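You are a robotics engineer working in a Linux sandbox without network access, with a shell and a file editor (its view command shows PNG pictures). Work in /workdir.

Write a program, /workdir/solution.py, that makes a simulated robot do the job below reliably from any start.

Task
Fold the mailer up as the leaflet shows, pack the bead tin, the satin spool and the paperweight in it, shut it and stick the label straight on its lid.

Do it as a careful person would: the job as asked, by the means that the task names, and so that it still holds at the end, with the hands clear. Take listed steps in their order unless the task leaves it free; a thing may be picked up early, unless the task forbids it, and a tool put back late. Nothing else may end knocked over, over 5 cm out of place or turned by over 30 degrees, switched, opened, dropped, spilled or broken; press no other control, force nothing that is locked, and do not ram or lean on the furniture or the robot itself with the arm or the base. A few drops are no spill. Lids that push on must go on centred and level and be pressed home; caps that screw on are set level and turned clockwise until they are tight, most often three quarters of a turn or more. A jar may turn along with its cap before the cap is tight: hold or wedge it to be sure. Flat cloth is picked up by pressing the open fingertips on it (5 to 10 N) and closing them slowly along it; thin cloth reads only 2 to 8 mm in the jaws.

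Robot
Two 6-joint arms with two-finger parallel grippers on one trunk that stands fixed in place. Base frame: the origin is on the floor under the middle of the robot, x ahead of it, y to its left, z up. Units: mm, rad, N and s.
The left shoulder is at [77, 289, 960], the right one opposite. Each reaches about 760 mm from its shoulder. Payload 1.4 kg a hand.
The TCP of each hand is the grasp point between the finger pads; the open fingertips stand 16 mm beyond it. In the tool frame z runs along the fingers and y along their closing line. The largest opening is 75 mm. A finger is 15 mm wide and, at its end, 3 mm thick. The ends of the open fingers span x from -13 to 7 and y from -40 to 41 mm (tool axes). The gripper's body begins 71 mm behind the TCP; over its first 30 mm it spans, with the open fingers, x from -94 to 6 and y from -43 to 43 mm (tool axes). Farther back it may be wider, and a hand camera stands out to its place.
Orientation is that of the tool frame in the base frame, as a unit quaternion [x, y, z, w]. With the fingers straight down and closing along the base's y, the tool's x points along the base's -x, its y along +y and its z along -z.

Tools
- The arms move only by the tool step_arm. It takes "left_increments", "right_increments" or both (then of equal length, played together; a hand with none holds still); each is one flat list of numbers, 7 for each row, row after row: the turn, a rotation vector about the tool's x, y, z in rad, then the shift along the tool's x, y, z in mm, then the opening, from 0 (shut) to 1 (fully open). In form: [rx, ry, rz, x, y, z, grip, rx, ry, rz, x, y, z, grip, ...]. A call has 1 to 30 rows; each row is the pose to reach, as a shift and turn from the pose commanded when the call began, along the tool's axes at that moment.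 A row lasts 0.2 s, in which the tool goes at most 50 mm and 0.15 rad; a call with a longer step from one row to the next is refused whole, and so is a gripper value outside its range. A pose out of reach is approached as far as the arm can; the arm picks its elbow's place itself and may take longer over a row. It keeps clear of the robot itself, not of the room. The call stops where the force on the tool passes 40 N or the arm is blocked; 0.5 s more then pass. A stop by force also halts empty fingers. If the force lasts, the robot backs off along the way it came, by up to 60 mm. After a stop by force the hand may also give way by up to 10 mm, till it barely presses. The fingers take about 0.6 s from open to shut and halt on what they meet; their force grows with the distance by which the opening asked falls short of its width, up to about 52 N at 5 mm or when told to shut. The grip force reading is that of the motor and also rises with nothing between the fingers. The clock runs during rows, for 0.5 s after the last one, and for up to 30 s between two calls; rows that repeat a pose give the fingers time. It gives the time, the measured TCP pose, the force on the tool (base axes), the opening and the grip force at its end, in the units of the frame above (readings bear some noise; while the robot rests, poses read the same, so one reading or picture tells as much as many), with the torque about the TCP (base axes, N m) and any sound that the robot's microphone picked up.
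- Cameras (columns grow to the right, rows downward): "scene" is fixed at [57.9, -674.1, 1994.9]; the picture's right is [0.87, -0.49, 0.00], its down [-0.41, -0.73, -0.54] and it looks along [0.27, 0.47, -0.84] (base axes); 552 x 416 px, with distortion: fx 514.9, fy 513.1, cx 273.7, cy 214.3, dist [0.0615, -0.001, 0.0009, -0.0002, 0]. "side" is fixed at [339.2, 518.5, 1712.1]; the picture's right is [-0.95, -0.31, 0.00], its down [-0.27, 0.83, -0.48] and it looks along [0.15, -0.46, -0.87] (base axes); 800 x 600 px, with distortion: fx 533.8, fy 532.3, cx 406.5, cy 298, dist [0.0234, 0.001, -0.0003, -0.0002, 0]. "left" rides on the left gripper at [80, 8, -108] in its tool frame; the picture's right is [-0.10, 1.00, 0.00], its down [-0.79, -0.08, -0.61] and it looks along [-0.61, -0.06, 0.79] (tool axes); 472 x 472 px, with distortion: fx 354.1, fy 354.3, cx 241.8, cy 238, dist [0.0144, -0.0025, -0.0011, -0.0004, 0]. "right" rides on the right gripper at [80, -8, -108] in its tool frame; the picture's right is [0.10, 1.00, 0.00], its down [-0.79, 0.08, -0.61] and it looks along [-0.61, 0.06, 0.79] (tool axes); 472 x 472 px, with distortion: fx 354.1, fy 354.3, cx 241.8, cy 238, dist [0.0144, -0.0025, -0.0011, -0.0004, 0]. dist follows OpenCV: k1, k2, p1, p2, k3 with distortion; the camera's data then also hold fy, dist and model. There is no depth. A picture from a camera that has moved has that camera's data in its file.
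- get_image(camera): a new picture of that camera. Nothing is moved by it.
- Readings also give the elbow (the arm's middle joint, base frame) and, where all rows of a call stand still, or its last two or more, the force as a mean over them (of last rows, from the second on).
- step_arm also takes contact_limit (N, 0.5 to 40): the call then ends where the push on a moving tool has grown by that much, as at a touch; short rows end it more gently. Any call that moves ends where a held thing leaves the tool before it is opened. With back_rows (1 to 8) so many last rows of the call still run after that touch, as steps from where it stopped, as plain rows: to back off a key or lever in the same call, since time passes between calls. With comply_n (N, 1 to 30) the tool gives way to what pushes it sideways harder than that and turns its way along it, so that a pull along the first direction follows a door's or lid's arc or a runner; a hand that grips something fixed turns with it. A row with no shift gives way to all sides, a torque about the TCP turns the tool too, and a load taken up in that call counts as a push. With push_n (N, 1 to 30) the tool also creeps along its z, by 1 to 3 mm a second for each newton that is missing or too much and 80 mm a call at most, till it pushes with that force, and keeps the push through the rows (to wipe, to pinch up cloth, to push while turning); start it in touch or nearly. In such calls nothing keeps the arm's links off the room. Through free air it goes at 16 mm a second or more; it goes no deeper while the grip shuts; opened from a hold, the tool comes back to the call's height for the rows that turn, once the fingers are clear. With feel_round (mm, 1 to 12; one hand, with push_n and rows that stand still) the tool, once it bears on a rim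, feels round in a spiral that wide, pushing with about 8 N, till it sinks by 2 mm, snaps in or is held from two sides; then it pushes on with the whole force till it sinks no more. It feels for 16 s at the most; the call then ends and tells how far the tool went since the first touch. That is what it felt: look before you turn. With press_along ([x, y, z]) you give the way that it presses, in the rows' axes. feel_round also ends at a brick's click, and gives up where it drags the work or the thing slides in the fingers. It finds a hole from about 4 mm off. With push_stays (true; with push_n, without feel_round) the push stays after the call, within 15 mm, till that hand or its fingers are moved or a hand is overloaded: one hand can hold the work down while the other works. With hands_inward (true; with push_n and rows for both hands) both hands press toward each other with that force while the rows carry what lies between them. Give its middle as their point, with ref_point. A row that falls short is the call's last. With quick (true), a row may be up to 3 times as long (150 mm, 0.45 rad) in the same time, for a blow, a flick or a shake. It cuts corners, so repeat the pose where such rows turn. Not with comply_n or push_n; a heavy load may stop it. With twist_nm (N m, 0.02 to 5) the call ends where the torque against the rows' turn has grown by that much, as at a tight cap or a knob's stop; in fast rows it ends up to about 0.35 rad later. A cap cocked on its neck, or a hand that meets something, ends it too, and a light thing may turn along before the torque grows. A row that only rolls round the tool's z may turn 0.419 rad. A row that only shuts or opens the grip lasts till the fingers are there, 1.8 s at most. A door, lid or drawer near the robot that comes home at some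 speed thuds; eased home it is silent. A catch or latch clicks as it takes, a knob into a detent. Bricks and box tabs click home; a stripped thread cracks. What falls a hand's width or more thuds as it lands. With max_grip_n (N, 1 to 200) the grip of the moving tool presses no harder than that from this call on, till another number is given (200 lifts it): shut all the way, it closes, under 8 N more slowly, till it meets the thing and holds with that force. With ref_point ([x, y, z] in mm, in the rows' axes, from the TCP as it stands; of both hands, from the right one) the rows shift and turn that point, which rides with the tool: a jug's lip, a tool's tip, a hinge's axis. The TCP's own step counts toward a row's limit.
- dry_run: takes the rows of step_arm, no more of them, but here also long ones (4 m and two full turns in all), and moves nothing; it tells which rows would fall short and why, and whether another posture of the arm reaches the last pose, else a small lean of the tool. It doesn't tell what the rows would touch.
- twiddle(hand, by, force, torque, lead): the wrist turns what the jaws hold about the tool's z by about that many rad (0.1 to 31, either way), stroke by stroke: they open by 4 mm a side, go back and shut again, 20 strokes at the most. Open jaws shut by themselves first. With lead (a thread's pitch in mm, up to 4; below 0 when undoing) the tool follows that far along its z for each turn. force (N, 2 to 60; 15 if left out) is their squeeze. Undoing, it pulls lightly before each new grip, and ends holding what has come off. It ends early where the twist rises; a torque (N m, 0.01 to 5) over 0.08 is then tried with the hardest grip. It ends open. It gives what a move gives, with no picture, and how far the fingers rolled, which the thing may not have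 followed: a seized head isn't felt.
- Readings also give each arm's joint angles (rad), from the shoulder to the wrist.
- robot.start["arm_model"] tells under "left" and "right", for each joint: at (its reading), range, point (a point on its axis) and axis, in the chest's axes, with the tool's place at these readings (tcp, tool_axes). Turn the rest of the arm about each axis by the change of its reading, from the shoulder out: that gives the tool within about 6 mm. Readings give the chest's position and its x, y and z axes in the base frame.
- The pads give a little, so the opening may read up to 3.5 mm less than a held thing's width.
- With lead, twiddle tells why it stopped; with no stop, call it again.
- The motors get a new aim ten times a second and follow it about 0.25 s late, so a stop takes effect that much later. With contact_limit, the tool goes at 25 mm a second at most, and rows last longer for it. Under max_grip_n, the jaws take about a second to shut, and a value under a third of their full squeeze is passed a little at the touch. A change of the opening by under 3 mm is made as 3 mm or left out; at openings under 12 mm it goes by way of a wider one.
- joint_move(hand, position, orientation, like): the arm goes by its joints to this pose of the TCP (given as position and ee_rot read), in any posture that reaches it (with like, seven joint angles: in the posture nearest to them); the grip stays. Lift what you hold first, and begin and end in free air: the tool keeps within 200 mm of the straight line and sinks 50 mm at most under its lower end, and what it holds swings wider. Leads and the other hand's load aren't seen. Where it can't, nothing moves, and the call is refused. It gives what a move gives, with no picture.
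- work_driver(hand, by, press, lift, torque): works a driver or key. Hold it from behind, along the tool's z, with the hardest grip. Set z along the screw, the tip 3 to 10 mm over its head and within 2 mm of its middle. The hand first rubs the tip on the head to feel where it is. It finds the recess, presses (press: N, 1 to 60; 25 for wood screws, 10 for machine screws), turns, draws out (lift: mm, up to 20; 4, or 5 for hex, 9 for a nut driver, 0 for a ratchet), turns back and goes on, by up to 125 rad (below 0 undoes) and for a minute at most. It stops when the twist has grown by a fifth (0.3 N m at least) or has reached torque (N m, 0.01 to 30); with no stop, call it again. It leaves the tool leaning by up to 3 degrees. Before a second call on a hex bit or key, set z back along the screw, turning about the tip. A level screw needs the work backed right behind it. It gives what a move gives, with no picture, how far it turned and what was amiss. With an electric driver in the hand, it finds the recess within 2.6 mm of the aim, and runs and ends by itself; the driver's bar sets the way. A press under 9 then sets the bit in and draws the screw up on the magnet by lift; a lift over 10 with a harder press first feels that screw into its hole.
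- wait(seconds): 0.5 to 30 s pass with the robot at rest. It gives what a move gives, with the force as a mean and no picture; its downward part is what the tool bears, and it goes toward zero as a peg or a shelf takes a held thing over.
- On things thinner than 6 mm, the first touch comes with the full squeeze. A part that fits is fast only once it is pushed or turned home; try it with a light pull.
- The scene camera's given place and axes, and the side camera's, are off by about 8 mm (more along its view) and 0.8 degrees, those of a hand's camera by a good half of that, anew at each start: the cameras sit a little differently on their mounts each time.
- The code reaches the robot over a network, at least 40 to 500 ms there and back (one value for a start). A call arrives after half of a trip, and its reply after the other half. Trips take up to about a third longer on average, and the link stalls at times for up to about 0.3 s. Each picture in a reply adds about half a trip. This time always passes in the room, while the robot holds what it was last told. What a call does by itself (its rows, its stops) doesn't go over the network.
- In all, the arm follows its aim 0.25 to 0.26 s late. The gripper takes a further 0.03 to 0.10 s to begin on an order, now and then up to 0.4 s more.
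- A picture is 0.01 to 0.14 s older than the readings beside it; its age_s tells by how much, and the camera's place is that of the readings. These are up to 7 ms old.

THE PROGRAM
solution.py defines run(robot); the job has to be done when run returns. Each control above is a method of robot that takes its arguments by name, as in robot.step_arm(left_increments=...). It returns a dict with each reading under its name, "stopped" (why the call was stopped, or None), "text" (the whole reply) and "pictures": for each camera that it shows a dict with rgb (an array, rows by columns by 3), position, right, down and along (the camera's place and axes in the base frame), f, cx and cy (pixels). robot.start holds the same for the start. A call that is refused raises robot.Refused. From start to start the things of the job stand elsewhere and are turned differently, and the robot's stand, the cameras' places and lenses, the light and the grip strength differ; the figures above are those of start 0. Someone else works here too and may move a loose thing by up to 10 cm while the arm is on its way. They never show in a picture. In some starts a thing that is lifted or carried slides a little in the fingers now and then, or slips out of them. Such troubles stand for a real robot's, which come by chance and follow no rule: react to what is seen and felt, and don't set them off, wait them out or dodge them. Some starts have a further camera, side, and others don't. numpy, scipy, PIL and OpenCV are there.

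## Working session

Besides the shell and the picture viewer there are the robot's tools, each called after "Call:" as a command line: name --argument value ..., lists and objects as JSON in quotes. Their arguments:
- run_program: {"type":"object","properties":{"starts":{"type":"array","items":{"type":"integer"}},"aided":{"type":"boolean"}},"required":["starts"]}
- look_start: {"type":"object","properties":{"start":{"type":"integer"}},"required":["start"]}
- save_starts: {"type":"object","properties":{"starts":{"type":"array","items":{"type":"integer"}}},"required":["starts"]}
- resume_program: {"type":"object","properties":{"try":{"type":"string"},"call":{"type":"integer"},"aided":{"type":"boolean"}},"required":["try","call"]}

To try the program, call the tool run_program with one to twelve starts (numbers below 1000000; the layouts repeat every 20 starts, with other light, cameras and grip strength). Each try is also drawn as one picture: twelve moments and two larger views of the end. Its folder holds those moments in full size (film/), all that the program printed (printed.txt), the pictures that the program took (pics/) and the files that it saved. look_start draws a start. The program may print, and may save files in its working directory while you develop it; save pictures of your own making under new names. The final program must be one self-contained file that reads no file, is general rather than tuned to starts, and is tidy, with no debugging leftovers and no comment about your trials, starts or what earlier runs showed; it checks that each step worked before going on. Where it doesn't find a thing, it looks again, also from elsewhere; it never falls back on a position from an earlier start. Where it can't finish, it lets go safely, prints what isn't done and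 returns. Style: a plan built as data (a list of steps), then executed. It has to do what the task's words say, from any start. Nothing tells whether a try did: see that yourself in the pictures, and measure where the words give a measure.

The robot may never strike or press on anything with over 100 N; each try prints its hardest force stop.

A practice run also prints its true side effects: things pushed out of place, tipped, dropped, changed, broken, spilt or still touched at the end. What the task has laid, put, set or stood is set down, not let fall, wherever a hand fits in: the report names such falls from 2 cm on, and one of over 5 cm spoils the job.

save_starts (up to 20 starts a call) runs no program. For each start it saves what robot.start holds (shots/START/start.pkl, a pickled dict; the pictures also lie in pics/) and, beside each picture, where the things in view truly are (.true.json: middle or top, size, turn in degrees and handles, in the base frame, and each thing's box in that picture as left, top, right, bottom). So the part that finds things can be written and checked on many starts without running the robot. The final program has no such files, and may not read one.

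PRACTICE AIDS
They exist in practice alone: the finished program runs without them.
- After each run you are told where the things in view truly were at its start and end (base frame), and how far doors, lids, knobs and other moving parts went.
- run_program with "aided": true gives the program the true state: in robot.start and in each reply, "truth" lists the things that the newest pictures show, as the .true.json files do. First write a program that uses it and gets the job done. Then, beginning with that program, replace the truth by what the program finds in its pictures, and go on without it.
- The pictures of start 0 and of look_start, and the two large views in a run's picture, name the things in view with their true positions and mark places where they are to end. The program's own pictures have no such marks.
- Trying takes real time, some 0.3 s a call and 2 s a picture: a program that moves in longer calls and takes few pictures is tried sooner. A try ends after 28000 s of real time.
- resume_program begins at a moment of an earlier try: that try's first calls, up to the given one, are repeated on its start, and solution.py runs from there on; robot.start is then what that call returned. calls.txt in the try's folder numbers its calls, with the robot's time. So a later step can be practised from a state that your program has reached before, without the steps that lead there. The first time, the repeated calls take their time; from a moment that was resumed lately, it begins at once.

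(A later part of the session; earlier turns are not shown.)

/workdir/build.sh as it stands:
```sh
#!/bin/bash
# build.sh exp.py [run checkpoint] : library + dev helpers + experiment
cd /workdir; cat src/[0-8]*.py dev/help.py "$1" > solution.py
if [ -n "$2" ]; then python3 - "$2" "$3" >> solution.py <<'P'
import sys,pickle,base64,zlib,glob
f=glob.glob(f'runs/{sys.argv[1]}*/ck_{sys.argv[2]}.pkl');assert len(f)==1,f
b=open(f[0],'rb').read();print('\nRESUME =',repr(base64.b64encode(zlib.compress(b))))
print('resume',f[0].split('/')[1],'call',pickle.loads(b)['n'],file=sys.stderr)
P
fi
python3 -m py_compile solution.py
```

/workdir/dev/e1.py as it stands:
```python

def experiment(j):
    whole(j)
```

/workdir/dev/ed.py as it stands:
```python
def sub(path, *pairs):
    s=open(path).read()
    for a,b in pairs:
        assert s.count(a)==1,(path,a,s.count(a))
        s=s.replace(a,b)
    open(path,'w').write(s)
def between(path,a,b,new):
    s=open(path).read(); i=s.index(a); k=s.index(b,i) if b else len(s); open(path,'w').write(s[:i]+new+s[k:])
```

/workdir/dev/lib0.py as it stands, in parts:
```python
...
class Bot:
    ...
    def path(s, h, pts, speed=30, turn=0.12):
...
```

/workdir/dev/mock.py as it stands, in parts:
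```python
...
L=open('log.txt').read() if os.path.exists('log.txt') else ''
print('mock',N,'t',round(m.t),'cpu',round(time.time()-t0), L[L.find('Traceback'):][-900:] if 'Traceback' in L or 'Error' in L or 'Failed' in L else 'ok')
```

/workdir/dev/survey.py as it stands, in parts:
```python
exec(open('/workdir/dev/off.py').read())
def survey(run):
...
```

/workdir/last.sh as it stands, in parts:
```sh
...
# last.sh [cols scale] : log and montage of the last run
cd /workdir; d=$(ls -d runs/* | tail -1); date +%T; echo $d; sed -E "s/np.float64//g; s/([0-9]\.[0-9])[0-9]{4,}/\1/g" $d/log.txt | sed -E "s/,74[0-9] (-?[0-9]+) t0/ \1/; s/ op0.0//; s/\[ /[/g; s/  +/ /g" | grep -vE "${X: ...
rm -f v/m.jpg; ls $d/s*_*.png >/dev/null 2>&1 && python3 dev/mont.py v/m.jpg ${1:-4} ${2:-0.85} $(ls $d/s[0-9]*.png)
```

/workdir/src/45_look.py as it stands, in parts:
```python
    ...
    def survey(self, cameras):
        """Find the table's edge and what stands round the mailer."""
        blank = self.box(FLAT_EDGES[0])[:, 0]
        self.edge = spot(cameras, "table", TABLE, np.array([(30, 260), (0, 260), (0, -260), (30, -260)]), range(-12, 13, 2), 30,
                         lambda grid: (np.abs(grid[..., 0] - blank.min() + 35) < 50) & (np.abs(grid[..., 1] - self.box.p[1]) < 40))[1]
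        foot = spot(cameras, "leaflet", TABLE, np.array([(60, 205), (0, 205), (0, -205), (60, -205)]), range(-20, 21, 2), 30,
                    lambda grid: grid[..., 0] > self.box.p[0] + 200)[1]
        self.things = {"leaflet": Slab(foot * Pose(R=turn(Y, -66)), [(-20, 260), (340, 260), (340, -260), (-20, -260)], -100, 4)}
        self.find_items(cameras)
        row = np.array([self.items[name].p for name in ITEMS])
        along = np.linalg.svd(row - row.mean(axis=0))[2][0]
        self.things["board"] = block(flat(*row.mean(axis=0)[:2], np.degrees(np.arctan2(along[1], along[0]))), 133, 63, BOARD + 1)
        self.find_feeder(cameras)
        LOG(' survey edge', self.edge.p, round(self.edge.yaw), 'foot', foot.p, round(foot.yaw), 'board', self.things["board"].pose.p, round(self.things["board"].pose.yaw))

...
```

```bash
cd /workdir; for d in runs/082*; do echo $d; sed -E "s/np.float64//g; s/\[ +/[/g; s/  +/ /g; s/array//g" $d/log.txt | grep -vE "^##|^END|look" | sed -E 's/^((left|right) [0-9]+ [0-9.]+).*/\1/' | cut -c1-130 | tr '\n' ';'; echo; done
```

```text
runs/082_start0
 blank scene 0.8 0.88 [412. 74. 740.] 18; blank side 0.8 0.91 [412. 74. 740.] 18; off [9. 1. 0.] -1.0;left 10 0.46;right 10 0.92; item paperweight 0.33 ('err', ([0.2, 6.8]), (3.0)); item satin spool 0.72 ('err', ([0.8, 0.8]), (9.0)); item bead tin 0.36 ('err', ([-0.9, 6.2]), (9.0)); feeder 0.36 [484. 342. 777.5]; solid label 0.97 [444.9 376.8 815. ] -3.7 ('err', ([-3.4, -0.7]), (0.3)); survey edge [248. 70. 740.] 0 foot [768. 26. 740.] -8 board [481.3 -271.3 740. ] 172; state ;
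runs/082_start1
 blank scene 0.69 0.7 [324. 86. 740.] -8; blank side 0.69 0.92 [324. 86. 740.] -8; off [-3. -3. 0.] 1.0;left 10 0.53;right 10 0.69; item paperweight 0.32 ('err', ([-0.6, 0.6]), (-21.0)); item satin spool 0.71 ('err', ([-1.3, 0.6]), (-15.0)); item bead tin 0.39 ('err', ([-1. , 3.1]), (-15.0)); feeder 0.3 [336. 378. 777.5]; solid label 0.71 [272.1 413.5 815. ] -5.2 ('err', ([3.8, -0.6]), (-0.2)); survey edge [140. 50. 740.] 0 foot [652. 146. 740.] 8 board [378.7 -199.3 740. ] -167; state ;
runs/082_start15
 blank scene 0.51 0.85 [448. -54. 740.] -18; blank side 0.51 0.55 [448. -54. 740.] -18; off [5. -4. 0.] 0.0;left 10 0.49;right 9 0.53; item paperweight 0.3 ('err', ([0., 1.]), (-6.0)); item satin spool 0.66 ('err', ([0., -2.]), (0.0)); item bead tin 0.36 ('err', ([0., 2.]), (0.0)); feeder 0.46 [480. 270. 777.5]; solid label 0.96 [438.8 317.7 815. ] 4.9 ('err', ([-1.2, 0.7]), (-0.1)); survey edge [244. -66. 740.] 0 foot [748. 246. 740.] -20 board [432. -347.3 740. ] -180; state ;
runs/082_start17
 blank scene 0.67 0.84 [304. 110. 740.] 16; blank side 0.67 0.87 [304. 110. 740.] 16; off [-17. -16. 0.] 1.0;left 10 0.41;right 10 0.46; item paperweight 0.28 ('err', ([6.6, 6.7]), (9.0)); item satin spool 0.64 ('err', ([3.4, 1.7]), (15.0)); item bead tin 0.35 ('err', ([4.9, 5.2]), (15.0)); feeder 0.35 [384. 394. 777.5]; solid label 0.88 [326.2 387.7 815. ] 34.8 ('err', ([-0.9, 0.2]), (-0.2)); survey edge [128. 74. 740.] 0 foot [628. 66. 740.] 2 board [297.3 -234. 740. ] 166; state ;
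runs/082_start2
 blank scene 0.68 0.95 [292. 166. 740.] 10; blank side 0.68 0.92 [292. 166. 740.] 10; off [-7. 8. 0.] -1.0;left 10 0.5;right 10 0.36; item paperweight 0.31 ('err', ([5.4, 0.2]), (18.0)); item satin spool 0.7 ('err', ([5.7, 2. ]), (24.0)); item bead tin 0.39 ('err', ([6.9, 2.7]), (24.0)); feeder 0.34 [396. 482. 777.5]; solid label 0.76 [337.9 503.2 815. ] 3.5 ('err', ([-2. , -0.1]), (0.5)); survey edge [148. 130. 740.] 0 foot [640. 162. 740.] -16 board [381.3 -179.3 740. ] -24; state ;
runs/082_start9
 blank scene 0.57 0.88 [440. 210. 740.] -8; blank side 0.57 0.88 [440. 210. 740.] -8; off [27. -1. 0.] -1.0;left 10 0.52;right 8 0.65; item paperweight 0.33 ('err', ([-0.5, 1.4]), (-5.0)); item satin spool 0.68 ('err', ([-0.6, 0.3]), (1.0)); item bead tin 0.33 ('err', ([-0.5, 3.8]), (1.0)); feeder 0.57 [476. 470. 777.5]; solid label 0.91 [460.9 528.9 815. ] -31.0 ('err', ([-1.7, 0.2]), (0.0)); survey edge [264. 174. 740.] 0 foot [740. 150. 740.] -2 board [484. -103.3 740. ] 177; state ;
```

```bash
cd /workdir && python3 - <<'EOF'
import sys; sys.path.insert(0,'/workdir/dev')
from ed import *
sub('src/45_look.py',("range(-20, 21, 2), 30,\n                    lambda grid: grid[..., 0] > self.box.p[0] + 200)[1]","range(-12, 13, 2), 30,\n                    lambda grid: (grid[..., 0] > blank.max()) & (np.abs(grid[..., 1] - self.box.p[1]) < 130))[1]"))
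EOF
cat > sum.sh <<'EOF'
#!/bin/bash
# sum.sh run : one line a step
cd /workdir; for d in runs/$1*; do echo "== $d"; python3 - $d <<'P'
import sys,re
out=[];cur=None
for l in open(sys.argv[1]+'/log.txt'):
    l=l.rstrip()
    if l.startswith('##'):
        cur=[re.sub(r' call ','@',l[3:]).replace('the ','').replace('fold in ','').replace(' 0@','@'),[], '']; out.append(cur); prev=globals().get('st',{})
    elif cur is None: continue
    elif l.startswith('  option'): cur[1].append('c'+l.split()[-1].split('.')[0])
    elif l.startswith(' shift'): cur[1].append('S')
    elif l.startswith(('!!','STOP','   travel','END','Traceback','  seen')) or 'Error' in l: cur[1].append(re.sub(r' +',' ',l.strip())[:110])
    elif l.startswith('  state'):
        st=dict((k,int(v.rstrip('?'))) for k,v in (w.split('=') for w in l.split()[1:]))
        cur[2]=' '.join(f'{k}={st.get(k,0)}' for k in {**prev,**st} if abs(st.get(k,0)-prev.get(k,0))>2)
print('; '.join(f"{a} {' '.join(b)} > {c}" for a,b,c in out[int(__import__('os').environ.get('F',1)):]))
P
done
EOF
chmod +x sum.sh; ./build.sh dev/e1.py
```

```text
(no output)
```

Call:
run_program --starts '[0,1,2,9,15,17]' --aided true

```text
start 0: the program ran to its end; ended at 1225 s after 485 calls; force stops 0; side effects: none; picture: runs/083_start0/film.png
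truly, at the start (base frame, mm): mailer middle [403.0, 73.0, 741.0], turned -71.0 degrees; bead tin middle [478.0, -280.0, 758.0], turned -98.0 degrees; mailer inside top [407.0, 75.0, 743.0], turned -71.0 degrees; satin spool middle [392.0, -260.0, 758.0], turned -98.0 degrees; paperweight middle [565.0, -287.0, 758.0], turned -92.0 degrees; label middle [434.0, 377.0, 815.0], turned -93.0 degrees; mailer left front ear middle [289.0, 150.0, 741.0], turned to -0.0 degrees (shut 90.0, open 0.0); mailer front wall middle [322.0, 46.0, 741.0], turned to 0.0 degrees (shut 90.0, open 0.0); mailer left outer wall middle [365.0, 187.0, 741.0], turned to -0.0 degrees (shut 90.0, open 0.0); mailer left wall top middle [354.0, 220.0, 741.0], turned to 0.0 degrees (shut 90.0, open 0.0); mailer left inner wall middle [343.0, 253.0, 741.0], turned to 0.0 degrees (shut 90.0, open 0.0); mailer left back ear middle [448.0, 203.0, 741.0], turned to 0.0 degrees (shut 90.0, open 0.0); mailer back wall middle [484.0, 101.0, 741.0], turned to -0.0 degrees (shut 90.0, open 0.0); mailer right front ear middle [358.0, -56.0, 741.0], turned to -0.0 degrees (shut 90.0, open 0.0); mailer right outer wall middle [441.0, -40.0, 741.0], turned to -0.0 degrees (shut 90.0, open 0.0); mailer right wall top middle [452.0, -73.0, 741.0], turned to 0.0 degrees (shut 90.0, open 0.0)
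truly, at the end (base frame, mm): mailer middle [359.0, 37.0, 741.0], turned -115.0 degrees; bead tin middle [478.0, -280.0, 758.0], turned -98.0 degrees; mailer inside top [363.0, 36.0, 743.0], turned -115.0 degrees; satin spool middle [392.0, -260.0, 758.0], turned -98.0 degrees; paperweight middle [565.0, -287.0, 758.0], turned -92.0 degrees; label middle [434.0, 377.0, 815.0], turned -93.0 degrees; mailer right front ear middle [254.0, -26.0, 773.0], turned to -44.8 degrees (shut 90.0, open 0.0); mailer left front ear middle [340.0, 158.0, 773.0], turned to -44.9 degrees (shut 90.0, open 0.0); mailer right inner wall middle [279.0, -134.0, 742.0], turned to 0.5 degrees (shut 90.0, open 0.0); mailer right wall top middle [294.0, -103.0, 742.0], turned to 0.5 degrees (shut 90.0, open 0.0); mailer right lid wing middle [457.0, -119.0, 799.0], turned to -0.3 degrees (shut 90.0, open 0.0); mailer right back ear middle [383.0, -93.0, 762.0], turned to 14.9 degrees (shut 90.0, open 0.0); mailer right outer wall middle [308.0, -71.0, 742.0], turned to 0.0 degrees (shut 90.0, open 0.0); mailer front wall middle [313.0, 59.0, 773.0], turned to 95.2 degrees (shut 90.0, open 0.0); mailer lid middle [499.0, -28.0, 799.0], turned to -0.9 degrees (shut 90.0, open 0.0); mailer left outer wall middle [410.0, 146.0, 742.0], turned to 0.4 degrees (shut 90.0, open 0.0)
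truly, parts that move: mailer left front ear turns from 90 (shut) to 0 (open) degrees: -0 at the start, -78.8 to 48.2 on the way, -44.9 at the end; mailer front wall turns from 90 (shut) to 0 (open) degrees: 0 at the start, -0.8 to 163.1 on the way, 95.2 at the end; mailer left outer wall turns from 90 (shut) to 0 (open) degrees: -0 at the start, -0.1 to 4.9 on the way, 0.4 at the end; mailer left wall top turns from 90 (shut) to 0 (open) degrees: 0 at the start, -1.3 to 1.2 on the way, -0.3 at the end; mailer left inner wall turns from 90 (shut) to 0 (open) degrees: 0 at the start, -0.6 to 1.4 on the way, -0.4 at the end; mailer left back ear turns from 90 (shut) to 0 (open) degrees: 0 at the start, -0.7 to 2.1 on the way, 0.7 at the end; mailer back wall turns from 90 (shut) to 0 (open) degrees: -0 at the start, -0 to 81.2 on the way, 30.1 at the end; mailer right front ear turns from 90 (shut) to 0 (open) degrees: -0 at the start, -78.8 to 0.1 on the way, -44.8 at the end
start the back wall: the arm stopped short: out of reach
start the back wall: the arm stopped short: out of reach
drawing back: the arm stopped short: out of reach
drawing back: the arm stopped short: out of reach
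drawing back: the arm stopped short: out of reach
drawing back: the arm stopped short: out of reach
drawing back: the arm stopped short: out of reach
drawing back: the arm stopped short: out of reach
start the back wall: the arm stopped short: out of reach
drawing back: the arm stopped short: out of reach
drawing back: the arm stopped short: out of reach
drawing back: the arm stopped short: out of reach
start the back wall: the arm stopped short: out of reach
drawing back: the arm stopped short: out of reach
drawing back: the arm stopped short: out of reach
drawing back: the arm stopped short: out of reach
drawing back: the arm stopped short: out of reach
drawing back: the arm stopped short: out of reach
drawing back: the arm stopped short: out of reach
start the front wall: the arm stopped short: out of reach
drawing back: the arm stopped short: out of reach
drawing back: the arm stopped short: out of reach
drawing back: the arm stopped short: out of reach
raise the back wall: the card does not give way
raise the back wall: the hands have no room for it
raise the back wall: the hands have no room for it
raise the back wall: the hands have no room for it
STOP could not raise the back wall

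start 1: the program ran to its end; ended at 346 s after 156 calls; force stops 0; side effects: none; picture: runs/083_start1/film.png
truly, at the start (base frame, mm): mailer middle [327.0, 89.0, 741.0], turned -99.0 degrees; bead tin middle [379.0, -203.0, 758.0], turned -76.0 degrees; mailer inside top [331.0, 89.0, 743.0], turned -99.0 degrees; satin spool middle [291.0, -215.0, 758.0], turned -76.0 degrees; paperweight middle [463.0, -178.0, 758.0], turned -70.0 degrees; label middle [277.0, 418.0, 815.0], turned -96.0 degrees; mailer right inner wall middle [298.0, -98.0, 741.0], turned to 0.0 degrees (shut 90.0, open 0.0); mailer right wall top middle [304.0, -64.0, 741.0], turned to 0.0 degrees (shut 90.0, open 0.0); mailer front wall middle [242.0, 102.0, 741.0], turned to 0.0 degrees (shut 90.0, open 0.0); mailer left outer wall middle [345.0, 208.0, 741.0], turned to -0.0 degrees (shut 90.0, open 0.0); mailer left front ear middle [260.0, 210.0, 741.0], turned to -0.0 degrees (shut 90.0, open 0.0); mailer right outer wall middle [309.0, -29.0, 741.0], turned to -0.0 degrees (shut 90.0, open 0.0); order picking board middle [378.0, -198.0, 744.0], turned -76.0 degrees; mailer back wall middle [411.0, 77.0, 741.0], turned to -0.0 degrees (shut 90.0, open 0.0); mailer left wall top middle [350.0, 243.0, 741.0], turned to 0.0 degrees (shut 90.0, open 0.0); mailer right back ear middle [394.0, -31.0, 741.0], turned to 0.0 degrees (shut 90.0, open 0.0)
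truly, at the end (base frame, mm): mailer middle [330.0, 90.0, 741.0], turned -99.0 degrees; bead tin middle [379.0, -203.0, 758.0], turned -76.0 degrees; mailer inside top [334.0, 90.0, 743.0], turned -99.0 degrees; satin spool middle [291.0, -215.0, 758.0], turned -76.0 degrees; paperweight middle [463.0, -178.0, 758.0], turned -70.0 degrees; label middle [277.0, 418.0, 815.0], turned -96.0 degrees; label feeder middle [314.0, 414.0, 777.0], turned -96.0 degrees; mailer left front ear middle [264.0, 211.0, 742.0], turned to 0.0 degrees (shut 90.0, open 0.0); mailer left inner wall middle [360.0, 277.0, 742.0], turned to -0.0 degrees (shut 90.0, open 0.0); mailer left wall top middle [355.0, 243.0, 742.0], turned to 0.1 degrees (shut 90.0, open 0.0); mailer right inner wall middle [299.0, -96.0, 742.0], turned to -0.0 degrees (shut 90.0, open 0.0); mailer left outer wall middle [349.0, 209.0, 741.0], turned to -0.0 degrees (shut 90.0, open 0.0); mailer right wall top middle [305.0, -63.0, 742.0], turned to -0.0 degrees (shut 90.0, open 0.0); mailer right outer wall middle [310.0, -28.0, 742.0], turned to 0.0 degrees (shut 90.0, open 0.0); mailer right front ear middle [229.0, -4.0, 742.0], turned to 0.0 degrees (shut 90.0, open 0.0); order picking board middle [378.0, -198.0, 744.0], turned -76.0 degrees
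truly, parts that move: mailer right inner wall turns from 90 (shut) to 0 (open) degrees: 0 at the start, 0 to 0 on the way, -0 at the end; mailer right wall top turns from 90 (shut) to 0 (open) degrees: 0 at the start, 0 to 0 on the way, -0 at the end; mailer front wall turns from 90 (shut) to 0 (open) degrees: 0 at the start, 0 to 0 on the way, 0 at the end; mailer left outer wall turns from 90 (shut) to 0 (open) degrees: -0 at the start, -0 to -0 on the way, -0 at the end; mailer left front ear turns from 90 (shut) to 0 (open) degrees: -0 at the start, -0 to -0 on the way, 0 at the end; mailer right outer wall turns from 90 (shut) to 0 (open) degrees: -0 at the start, -0 to -0 on the way, 0 at the end; mailer back wall turns from 90 (shut) to 0 (open) degrees: -0 at the start, -0 to -0 on the way, 0 at the end; mailer left wall top turns from 90 (shut) to 0 (open) degrees: 0 at the start, 0 to 0.1 on the way, 0.1 at the end
start the back wall: the arm stopped short: out of reach
start the back wall: the arm stopped short: out of reach
start the back wall: the arm stopped short: out of reach
start the back wall: the arm stopped short: out of reach
start the back wall: the arm stopped short: out of reach
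STOP could not start the back wall

start 2: the program ran to its end; ended at 364 s after 162 calls; force stops 0; side effects: none; picture: runs/083_start2/film.png
truly, at the start (base frame, mm): mailer middle [299.0, 158.0, 741.0], turned -79.0 degrees; bead tin middle [390.0, -183.0, 758.0], turned 67.0 degrees; mailer inside top [303.0, 159.0, 743.0], turned -79.0 degrees; satin spool middle [468.0, -225.0, 758.0], turned 67.0 degrees; paperweight middle [307.0, -154.0, 758.0], turned 73.0 degrees; label middle [341.0, 496.0, 815.0], turned -86.0 degrees; mailer back wall middle [383.0, 174.0, 741.0], turned to -0.0 degrees (shut 90.0, open 0.0); mailer left back ear middle [361.0, 280.0, 741.0], turned to 0.0 degrees (shut 90.0, open 0.0); mailer left outer wall middle [277.0, 276.0, 741.0], turned to -0.0 degrees (shut 90.0, open 0.0); mailer lid middle [465.0, 189.0, 741.0], turned to -0.0 degrees (shut 90.0, open 0.0); mailer left wall top middle [270.0, 310.0, 741.0], turned to 0.0 degrees (shut 90.0, open 0.0); mailer left lid wing middle [447.0, 288.0, 741.0], turned to 0.0 degrees (shut 90.0, open 0.0); mailer front wall middle [215.0, 142.0, 741.0], turned to 0.0 degrees (shut 90.0, open 0.0); mailer right back ear middle [401.0, 67.0, 741.0], turned to 0.0 degrees (shut 90.0, open 0.0); mailer left front ear middle [196.0, 249.0, 741.0], turned to -0.0 degrees (shut 90.0, open 0.0); mailer left inner wall middle [264.0, 344.0, 741.0], turned to 0.0 degrees (shut 90.0, open 0.0)
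truly, at the end (base frame, mm): mailer middle [301.0, 159.0, 742.0], turned -80.0 degrees; bead tin middle [390.0, -183.0, 758.0], turned 67.0 degrees; mailer inside top [304.0, 160.0, 743.0], turned -80.0 degrees; satin spool middle [468.0, -225.0, 758.0], turned 67.0 degrees; paperweight middle [307.0, -154.0, 758.0], turned 73.0 degrees; label middle [341.0, 496.0, 815.0], turned -86.0 degrees; mailer left inner wall middle [267.0, 345.0, 742.0], turned to -0.0 degrees (shut 90.0, open 0.0); mailer left wall top middle [273.0, 312.0, 742.0], turned to 0.1 degrees (shut 90.0, open 0.0); mailer left outer wall middle [279.0, 277.0, 741.0], turned to -0.0 degrees (shut 90.0, open 0.0); mailer left front ear middle [198.0, 251.0, 742.0], turned to 0.0 degrees (shut 90.0, open 0.0); mailer left back ear middle [364.0, 281.0, 742.0], turned to 0.0 degrees (shut 90.0, open 0.0); label feeder middle [379.0, 498.0, 777.0], turned -86.0 degrees; mailer right inner wall middle [334.0, -27.0, 742.0], turned to -0.0 degrees (shut 90.0, open 0.0); mailer right wall top middle [328.0, 7.0, 742.0], turned to -0.0 degrees (shut 90.0, open 0.0); mailer right front ear middle [237.0, 37.0, 742.0], turned to -0.0 degrees (shut 90.0, open 0.0); mailer left lid wing middle [449.0, 288.0, 742.0], turned to 0.0 degrees (shut 90.0, open 0.0)
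truly, parts that move: mailer back wall turns from 90 (shut) to 0 (open) degrees: -0 at the start, -0 to -0 on the way, 0 at the end; mailer left back ear turns from 90 (shut) to 0 (open) degrees: 0 at the start, 0 to 0 on the way, 0 at the end; mailer left outer wall turns from 90 (shut) to 0 (open) degrees: -0 at the start, -0 to -0 on the way, -0 at the end; mailer lid turns from 90 (shut) to 0 (open) degrees: -0 at the start, -0 to -0 on the way, -0 at the end; mailer left wall top turns from 90 (shut) to 0 (open) degrees: 0 at the start, 0 to 0.1 on the way, 0.1 at the end; mailer left lid wing turns from 90 (shut) to 0 (open) degrees: 0 at the start, 0 to 0 on the way, 0 at the end; mailer front wall turns from 90 (shut) to 0 (open) degrees: 0 at the start, 0 to 0 on the way, 0 at the end; mailer right back ear turns from 90 (shut) to 0 (open) degrees: 0 at the start, 0 to 0 on the way, 0 at the end
start the back wall: the arm stopped short: out of reach
start the back wall: the arm stopped short: out of reach
start the back wall: the arm stopped short: out of reach
start the back wall: the arm stopped short: out of reach
start the back wall: the arm stopped short: out of reach
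STOP could not start the back wall

start 9: the program ran to its end; ended at 1372 s after 550 calls; force stops 1, the hardest at 43 N; side effects: none; picture: runs/083_start9/film.png
truly, at the start (base frame, mm): mailer middle [413.0, 211.0, 741.0], turned -97.0 degrees; bead tin middle [463.0, -108.0, 758.0], turned -90.0 degrees; mailer inside top [417.0, 210.0, 743.0], turned -97.0 degrees; satin spool middle [375.0, -98.0, 758.0], turned -90.0 degrees; paperweight middle [551.0, -104.0, 758.0], turned -84.0 degrees; label middle [430.0, 530.0, 815.0], turned -120.0 degrees; mailer front wall middle [328.0, 222.0, 741.0], turned to 0.0 degrees (shut 90.0, open 0.0); mailer left front ear middle [343.0, 329.0, 741.0], turned to -0.0 degrees (shut 90.0, open 0.0); mailer left outer wall middle [428.0, 330.0, 741.0], turned to -0.0 degrees (shut 90.0, open 0.0); mailer right front ear middle [315.0, 114.0, 741.0], turned to -0.0 degrees (shut 90.0, open 0.0); mailer left wall top middle [433.0, 364.0, 741.0], turned to 0.0 degrees (shut 90.0, open 0.0); mailer left inner wall middle [437.0, 398.0, 741.0], turned to 0.0 degrees (shut 90.0, open 0.0); mailer right outer wall middle [397.0, 92.0, 741.0], turned to -0.0 degrees (shut 90.0, open 0.0); mailer back wall middle [498.0, 200.0, 741.0], turned to -0.0 degrees (shut 90.0, open 0.0); mailer left back ear middle [510.0, 308.0, 741.0], turned to 0.0 degrees (shut 90.0, open 0.0); mailer right wall top middle [393.0, 57.0, 741.0], turned to 0.0 degrees (shut 90.0, open 0.0)
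truly, at the end (base frame, mm): mailer middle [361.0, 213.0, 742.0], turned -87.0 degrees; bead tin middle [463.0, -108.0, 758.0], turned -90.0 degrees; mailer inside top [365.0, 213.0, 743.0], turned -87.0 degrees; satin spool middle [375.0, -98.0, 758.0], turned -90.0 degrees; paperweight middle [551.0, -104.0, 758.0], turned -84.0 degrees; label middle [430.0, 530.0, 815.0], turned -120.0 degrees; mailer left lid wing middle [438.0, 318.0, 854.0], turned to -0.8 degrees (shut 90.0, open 0.0); mailer left front ear middle [289.0, 318.0, 769.0], turned to -4.4 degrees (shut 90.0, open 0.0); mailer tuck flap middle [462.0, 219.0, 931.0], turned to 0.4 degrees (shut 90.0, open 0.0); mailer lid middle [443.0, 218.0, 854.0], turned to 0.1 degrees (shut 90.0, open 0.0); mailer left back ear middle [394.0, 300.0, 777.0], turned to 90.8 degrees (shut 90.0, open 0.0); mailer front wall middle [296.0, 210.0, 771.0], turned to 70.0 degrees (shut 90.0, open 0.0); mailer left wall top middle [352.0, 368.0, 742.0], turned to 0.3 degrees (shut 90.0, open 0.0); mailer left outer wall middle [354.0, 333.0, 741.0], turned to -0.0 degrees (shut 90.0, open 0.0); mailer left inner wall middle [351.0, 402.0, 742.0], turned to 0.5 degrees (shut 90.0, open 0.0); mailer back wall middle [422.0, 217.0, 772.0], turned to 75.9 degrees (shut 90.0, open 0.0)
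truly, parts that move: mailer front wall turns from 90 (shut) to 0 (open) degrees: 0 at the start, 0 to 155.2 on the way, 70 at the end; mailer left front ear turns from 90 (shut) to 0 (open) degrees: -0 at the start, -51 to 59.7 on the way, -4.4 at the end; mailer left outer wall turns from 90 (shut) to 0 (open) degrees: -0 at the start, -8.4 to 1.5 on the way, -0 at the end; mailer right front ear turns from 90 (shut) to 0 (open) degrees: -0 at the start, -52.2 to 153.8 on the way, 89 at the end; mailer left wall top turns from 90 (shut) to 0 (open) degrees: 0 at the start, -0.9 to 3.3 on the way, 0.3 at the end; mailer left inner wall turns from 90 (shut) to 0 (open) degrees: 0 at the start, -0.1 to 3.1 on the way, 0.5 at the end; mailer right outer wall turns from 90 (shut) to 0 (open) degrees: -0 at the start, -5 to 1.9 on the way, 0 at the end; mailer back wall turns from 90 (shut) to 0 (open) degrees: -0 at the start, -0 to 148.5 on the way, 75.9 at the end
raise the front wall: the arm stopped short: stopped in row 3 (left hand): the force on the tool passed its limit at 43 N (the readings are from after the stop); the commanded pose is now the measured one
fold in the right front ear: the arm stopped short: out of reach
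fold in the right front ear: the arm stopped short: out of reach
fold in the left front ear: the hands have no room for it
drawing back: the left hand cannot reach [ 280.  389. 1045.]
drawing back: the left hand cannot reach [ 288.  381. 1047.]
drawing back: the left hand cannot reach [ 284.  385. 1046.]
fold in the left front ear: the hands have no room for it
drawing back: the left hand cannot reach [ 279.  388. 1045.]
drawing back: the left hand cannot reach [ 288.  380. 1047.]
drawing back: the left hand cannot reach [ 283.  384. 1046.]
STOP could not fold in the left front ear

start 15: the program ran to its end; ended at 671 s after 278 calls; force stops 0; side effects: none; picture: runs/083_start15/film.png
truly, at the start (base frame, mm): mailer middle [443.0, -50.0, 741.0], turned -108.0 degrees; bead tin middle [427.0, -348.0, 758.0], turned -90.0 degrees; mailer inside top [446.0, -51.0, 743.0], turned -108.0 degrees; satin spool middle [339.0, -340.0, 758.0], turned -90.0 degrees; paperweight middle [515.0, -343.0, 758.0], turned -84.0 degrees; label middle [435.0, 321.0, 815.0], turned -85.0 degrees; mailer front wall middle [362.0, -23.0, 741.0], turned to 0.0 degrees (shut 90.0, open 0.0); mailer left front ear middle [397.0, 80.0, 741.0], turned to -0.0 degrees (shut 90.0, open 0.0); mailer right front ear middle [329.0, -127.0, 741.0], turned to -0.0 degrees (shut 90.0, open 0.0); mailer left outer wall middle [480.0, 64.0, 741.0], turned to -0.0 degrees (shut 90.0, open 0.0); mailer left wall top middle [491.0, 97.0, 741.0], turned to 0.0 degrees (shut 90.0, open 0.0); mailer right outer wall middle [405.0, -164.0, 741.0], turned to -0.0 degrees (shut 90.0, open 0.0); mailer left inner wall middle [502.0, 130.0, 741.0], turned to 0.0 degrees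 (shut 90.0, open 0.0); mailer right wall top middle [394.0, -197.0, 741.0], turned to 0.0 degrees (shut 90.0, open 0.0); order picking board middle [427.0, -343.0, 744.0], turned -90.0 degrees; mailer back wall middle [524.0, -76.0, 741.0], turned to -0.0 degrees (shut 90.0, open 0.0)
truly, at the end (base frame, mm): mailer middle [388.0, 5.0, 742.0], turned -94.0 degrees; bead tin middle [427.0, -348.0, 758.0], turned -90.0 degrees; mailer inside top [392.0, 4.0, 743.0], turned -94.0 degrees; satin spool middle [339.0, -340.0, 758.0], turned -90.0 degrees; paperweight middle [515.0, -343.0, 758.0], turned -84.0 degrees; label middle [435.0, 321.0, 815.0], turned -85.0 degrees; mailer left front ear middle [314.0, 119.0, 751.0], turned to -0.0 degrees (shut 90.0, open 0.0); mailer right front ear middle [298.0, -98.0, 751.0], turned to 0.0 degrees (shut 90.0, open 0.0); mailer right inner wall middle [374.0, -184.0, 742.0], turned to 0.3 degrees (shut 90.0, open 0.0); mailer right wall top middle [377.0, -150.0, 742.0], turned to -0.3 degrees (shut 90.0, open 0.0); mailer left inner wall middle [402.0, 193.0, 742.0], turned to -0.0 degrees (shut 90.0, open 0.0); mailer left wall top middle [400.0, 159.0, 742.0], turned to 0.4 degrees (shut 90.0, open 0.0); mailer right outer wall middle [379.0, -115.0, 742.0], turned to -0.0 degrees (shut 90.0, open 0.0); mailer left outer wall middle [397.0, 124.0, 742.0], turned to 0.0 degrees (shut 90.0, open 0.0); mailer right back ear middle [455.0, -102.0, 770.0], turned to 46.7 degrees (shut 90.0, open 0.0); mailer front wall middle [305.0, 11.0, 751.0], turned to 17.6 degrees (shut 90.0, open 0.0)
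truly, parts that move: mailer front wall turns from 90 (shut) to 0 (open) degrees: 0 at the start, 0 to 100.5 on the way, 17.6 at the end; mailer left front ear turns from 90 (shut) to 0 (open) degrees: -0 at the start, -12.2 to 48.2 on the way, -0 at the end; mailer right front ear turns from 90 (shut) to 0 (open) degrees: -0 at the start, -0 to 0.1 on the way, 0 at the end; mailer left outer wall turns from 90 (shut) to 0 (open) degrees: -0 at the start, -0 to 0.4 on the way, 0 at the end; mailer left wall top turns from 90 (shut) to 0 (open) degrees: 0 at the start, 0 to 0.4 on the way, 0.4 at the end; mailer right outer wall turns from 90 (shut) to 0 (open) degrees: -0 at the start, -0 to 0.4 on the way, -0 at the end; mailer left inner wall turns from 90 (shut) to 0 (open) degrees: 0 at the start, 0 to 0 on the way, -0 at the end; mailer right wall top turns from 90 (shut) to 0 (open) degrees: 0 at the start, -0.7 to 0.3 on the way, -0.3 at the end
start the back wall: the arm stopped short: out of reach
drawing back: the arm stopped short: out of reach
drawing back: the arm stopped short: out of reach
drawing back: the arm stopped short: out of reach
drawing back: the arm stopped short: out of reach
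drawing back: the arm stopped short: out of reach
drawing back: the arm stopped short: out of reach
raise the front wall: the arm stopped short: out of reach
raise the front wall: the arm stopped short: out of reach
STOP could not raise the front wall

start 17: the program ran to its end; ended at 291 s after 150 calls; force stops 0; side effects: none; picture: runs/083_start17/film.png
truly, at the start (base frame, mm): mailer middle [321.0, 126.0, 741.0], turned -75.0 degrees; bead tin middle [302.0, -227.0, 758.0], turned -106.0 degrees; mailer inside top [325.0, 127.0, 743.0], turned -75.0 degrees; satin spool middle [220.0, -194.0, 758.0], turned -106.0 degrees; paperweight middle [388.0, -246.0, 758.0], turned -100.0 degrees; label middle [349.0, 403.0, 815.0], turned -56.0 degrees; mailer front wall middle [239.0, 104.0, 741.0], turned to 0.0 degrees (shut 90.0, open 0.0); mailer back wall middle [404.0, 147.0, 741.0], turned to -0.0 degrees (shut 90.0, open 0.0); mailer left outer wall middle [291.0, 242.0, 741.0], turned to -0.0 degrees (shut 90.0, open 0.0); mailer left front ear middle [212.0, 209.0, 741.0], turned to -0.0 degrees (shut 90.0, open 0.0); mailer left back ear middle [375.0, 252.0, 741.0], turned to 0.0 degrees (shut 90.0, open 0.0); mailer right outer wall middle [352.0, 9.0, 741.0], turned to -0.0 degrees (shut 90.0, open 0.0); mailer left wall top middle [282.0, 275.0, 741.0], turned to 0.0 degrees (shut 90.0, open 0.0); mailer right front ear middle [267.0, -1.0, 741.0], turned to -0.0 degrees (shut 90.0, open 0.0); mailer right back ear middle [430.0, 42.0, 741.0], turned to 0.0 degrees (shut 90.0, open 0.0); mailer right wall top middle [360.0, -24.0, 741.0], turned to 0.0 degrees (shut 90.0, open 0.0)
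truly, at the end (base frame, mm): mailer middle [324.0, 127.0, 742.0], turned -76.0 degrees; bead tin middle [302.0, -227.0, 758.0], turned -106.0 degrees; mailer inside top [328.0, 128.0, 743.0], turned -76.0 degrees; satin spool middle [220.0, -194.0, 758.0], turned -106.0 degrees; paperweight middle [388.0, -246.0, 758.0], turned -100.0 degrees; label middle [349.0, 403.0, 815.0], turned -56.0 degrees; mailer left inner wall middle [278.0, 311.0, 742.0], turned to -0.0 degrees (shut 90.0, open 0.0); mailer left wall top middle [286.0, 278.0, 742.0], turned to 0.1 degrees (shut 90.0, open 0.0); label feeder middle [381.0, 424.0, 777.0], turned -56.0 degrees; mailer left outer wall middle [294.0, 244.0, 742.0], turned to -0.0 degrees (shut 90.0, open 0.0); mailer left front ear middle [216.0, 212.0, 742.0], turned to 0.0 degrees (shut 90.0, open 0.0); mailer left back ear middle [379.0, 253.0, 742.0], turned to 0.0 degrees (shut 90.0, open 0.0); mailer right front ear middle [269.0, 1.0, 742.0], turned to 0.0 degrees (shut 90.0, open 0.0); mailer right wall top middle [362.0, -23.0, 742.0], turned to -0.0 degrees (shut 90.0, open 0.0); mailer right inner wall middle [370.0, -56.0, 742.0], turned to -0.0 degrees (shut 90.0, open 0.0); mailer right outer wall middle [353.0, 11.0, 742.0], turned to 0.0 degrees (shut 90.0, open 0.0)
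truly, parts that move: mailer front wall turns from 90 (shut) to 0 (open) degrees: 0 at the start, 0 to 0 on the way, 0 at the end; mailer back wall turns from 90 (shut) to 0 (open) degrees: -0 at the start, -0 to -0 on the way, -0 at the end; mailer left outer wall turns from 90 (shut) to 0 (open) degrees: -0 at the start, -0 to -0 on the way, -0 at the end; mailer left front ear turns from 90 (shut) to 0 (open) degrees: -0 at the start, -0 to -0 on the way, 0 at the end; mailer left back ear turns from 90 (shut) to 0 (open) degrees: 0 at the start, 0 to 0 on the way, 0 at the end; mailer right outer wall turns from 90 (shut) to 0 (open) degrees: -0 at the start, -0 to -0 on the way, 0 at the end; mailer left wall top turns from 90 (shut) to 0 (open) degrees: 0 at the start, 0 to 0.1 on the way, 0.1 at the end; mailer right front ear turns from 90 (shut) to 0 (open) degrees: -0 at the start, -0 to -0 on the way, 0 at the end
start the back wall: the arm stopped short: out of reach
start the back wall: the arm stopped short: out of reach
start the back wall: the arm stopped short: out of reach
start the back wall: the arm stopped short: out of reach
start the back wall: the arm stopped short: out of reach
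STOP could not start the back wall
```

```bash
cd /workdir; for s in 0 1 2 9 15 17; do echo "-- $s"; grep -h "   call" runs/083_start$s/log.txt | grep -v "heard" | cut -c1-330 | awk 'NR<=2 || NR%9==0' | head -5; done; ./sum.sh 083 | sed 's/!! [a-z ]* the arm stopped short: out of reach/OOR/g' | cut -c1-1500
```

```text
-- 0
   call 96 ['left hand out of reach, approached as far as the arm can: row 1 (row 1: the arm would meet the other arm; short by 10.0 mm and 0.035 rad)'] None
   call 112 ['the right forearm leant on something, up to 7 N'] None
   call 142 ['right hand out of reach, approached as far as the arm can: row 4 (row 4: the arm would meet the other arm; short by 10.0 mm and 0.0 rad)'] None
   call 189 ['right hand out of reach, approached as far as the arm can: row 9 (row 9: the arm would meet the other arm; short by 10.0 mm and 0.0 rad)'] None
-- 1
   call 93 ['right hand out of reach, approached as far as the arm can: row 11 (row 11: the arm would meet the other arm; short by 18.0 mm and 0.035 rad)'] None
   call 106 ['right hand out of reach, approached as far as the arm can: row 11 (row 11: the arm would meet the other arm; short by 18.0 mm and 0.035 rad)'] None
-- 2
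   call 95 ['right hand out of reach, approached as far as the arm can: row 1 (row 1: the arm would meet the other arm; short by 3.0 mm and 0.0 rad)'] None
   call 109 ['right hand out of reach, approached as far as the arm can: row 2 (row 2: the arm would meet the other arm; short by 9.0 mm and 0.0 rad)'] None
-- 9
   call 187 ['stops so far: 1, the hardest at 43 N', 'stopped in row 3 (left hand): the force on the tool passed its limit at 43 N (the readings are from after the stop); the commanded pose is now the measured one'] stopped in row 3 (left hand): the force on the tool passed its limit at 43 N (the readings are from after the stop
   call 188 ['stops so far: 1, the hardest at 43 N'] None
   call 199 ['stops so far: 1, the hardest at 43 N'] None
   call 212 ['stops so far: 1, the hardest at 43 N'] None
   call 221 ['stops so far: 1, the hardest at 43 N'] None
-- 15
   call 98 ['left hand out of reach, approached as far as the arm can: row 5 (row 5: the arm would meet the other arm; short by 9.0 mm and 0.0 rad)'] None
   call 99 ['left hand out of reach, approached as far as the arm can: row 4 (row 4: the arm would meet the other arm; short by 11.0 mm and 0.0 rad)'] None
   call 228 ['right hand out of reach, approached as far as the arm can: row 11 (row 11: the arm would meet the other arm; short by 3.0 mm and 0.0 rad)'] None
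-- 17
   call 89 ['right hand out of reach, approached as far as the arm can: row 12 (row 12: the arm would meet the other arm; short by 4.0 mm and 0.017 rad)'] None
   call 102 ['right hand out of reach, approached as far as the arm can: row 12 (row 12: the arm would meet the other arm; short by 8.0 mm and 0.017 rad)'] None
== runs/083_start0
start back wall@89 c6 S OOR > ; start back wall 1@105 c6 S S OOR > ; start back wall 2@149 c11 S OOR > ; start back wall 3@173 c10 S OOR > ; start back wall 4@198 c6 S > bw=41 Rbe=20; start front wall@245 c5 S OOR > bw=35; start front wall 1@268 c5 > fw=52; raise front wall@297 c2 travel left -4 left front ear > fw=98 Lfe=-45 Rfe=-45; lift back wall@322 c2 S > bw=62 Rbe=15; raise back wall@354 c1 travel right -11 right lid wing !! raise the back wall the card does not give way > bw=38; raise back wall 1@375 c12 c12 c47 c32 S travel right -11 right lid wing > bw=3; raise back wall 2@407 c72 c79 c100 c72 S !! raise the back wall the hands have no room for it > bw=0; raise back wall 3@424 c82 c92 c112 c88 S S S !! raise the back wall the hands have no room for it > bw=30; raise back wall 4@467 c86 c78 c75 c75 S !! raise the back wall the hands have no room for it STOP could not raise the back wall > 
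== runs/083_start1
start back wall@89 c14 c9 S OOR > ; start back wall 1@102 c14 c9 S OOR > ; start back wall 2@116 c9 S OOR > ; start back wall 3@130 c9 S OOR > ; start back wall 4@143 c9 S OOR STOP could not start the back wall > 
== runs/083_start15
start back wall@86 c6 S OOR > ; start back wall 1@111 c6 > bw=23 Rbe=48; start front wall@139 c5 > fw=50; raise front wall@168 c2 > fw=27; raise front wall 1@188 c5 > fw=19; raise front wall 2@211 c9 S OOR > ; raise front wall 3@224 c9 S OOR > ; raise front wall 4@237 c4 S STOP could not raise the front wall > 
== runs/083_start17
start back wall@85 c10 S OOR > ; start back wall 1@98 c9 S OOR > ; start back wall 2@111 c11 S OOR > ; start back wall 3@124 c11 S OOR > ; start back wall 4@137 c10 S OOR STOP could not start the back wall > 
== runs/083_start2
start back wall@90 c29 c14 c10 S OOR > ; start back wall 1@104 c29 c13 c8 S OOR > ; start back wall 2@118 c13 c7 S OOR > ; start back wall 3@133 c13 c7 S OOR > ; start back wall 4@148 c7 S OOR STOP could not start the back wall > 
== runs/083_start9
start back wall@80 c14 c14 c7 S > bw=33 Lbe=23; start front wall@123 c16 c27 c23 cinf S travel left -2 trunk > bw=30 fw=49 Lfe=-4; raise front wall@173 c5 !! raise the front wall the arm stopped short: stopped in row 3 (left hand): the force on the tool passed its  > fw=88 Lfe=-14 Rfe=-24; lift back wall@196 c2 S > bw=63 Lbe=18; raise back wall@228 c2 > fw=78 bw=89 Lbe=-5; right back ear@251 c7 S > fw=88 bw=86 Rbe=80; left back ear@287 c13 travel left -4 left lid wing > bw=79 Lbe=91; right front ear@309 c11 travel left -3 trunk OOR > ; right front ear 1@325 c8 OOR travel left -2 trunk > ; right front ear 2@340 c84 c7 S travel left -3 trunk travel right -3 right front ear > fw=83 Rfe=80; left front ear@377 c7 S travel left -22 trunk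 > fw=72 Lfe=-4; left front ear 1@415 c98 c61 c170 c98 S travel left -17 trunk > ; left front ear 2@452 c62 c53 c128 c111 S !! fold in the left front ear the hands have no room for it > Rfe=89; left front ear 3@481 c62 c129 c129 c129 S travel left -16 trunk > ; left front ear 4@519 c53 c128 c111 c62 S !! fold in the left front ear the hands have no room for it STOP could not fold in the left front ear > 
```

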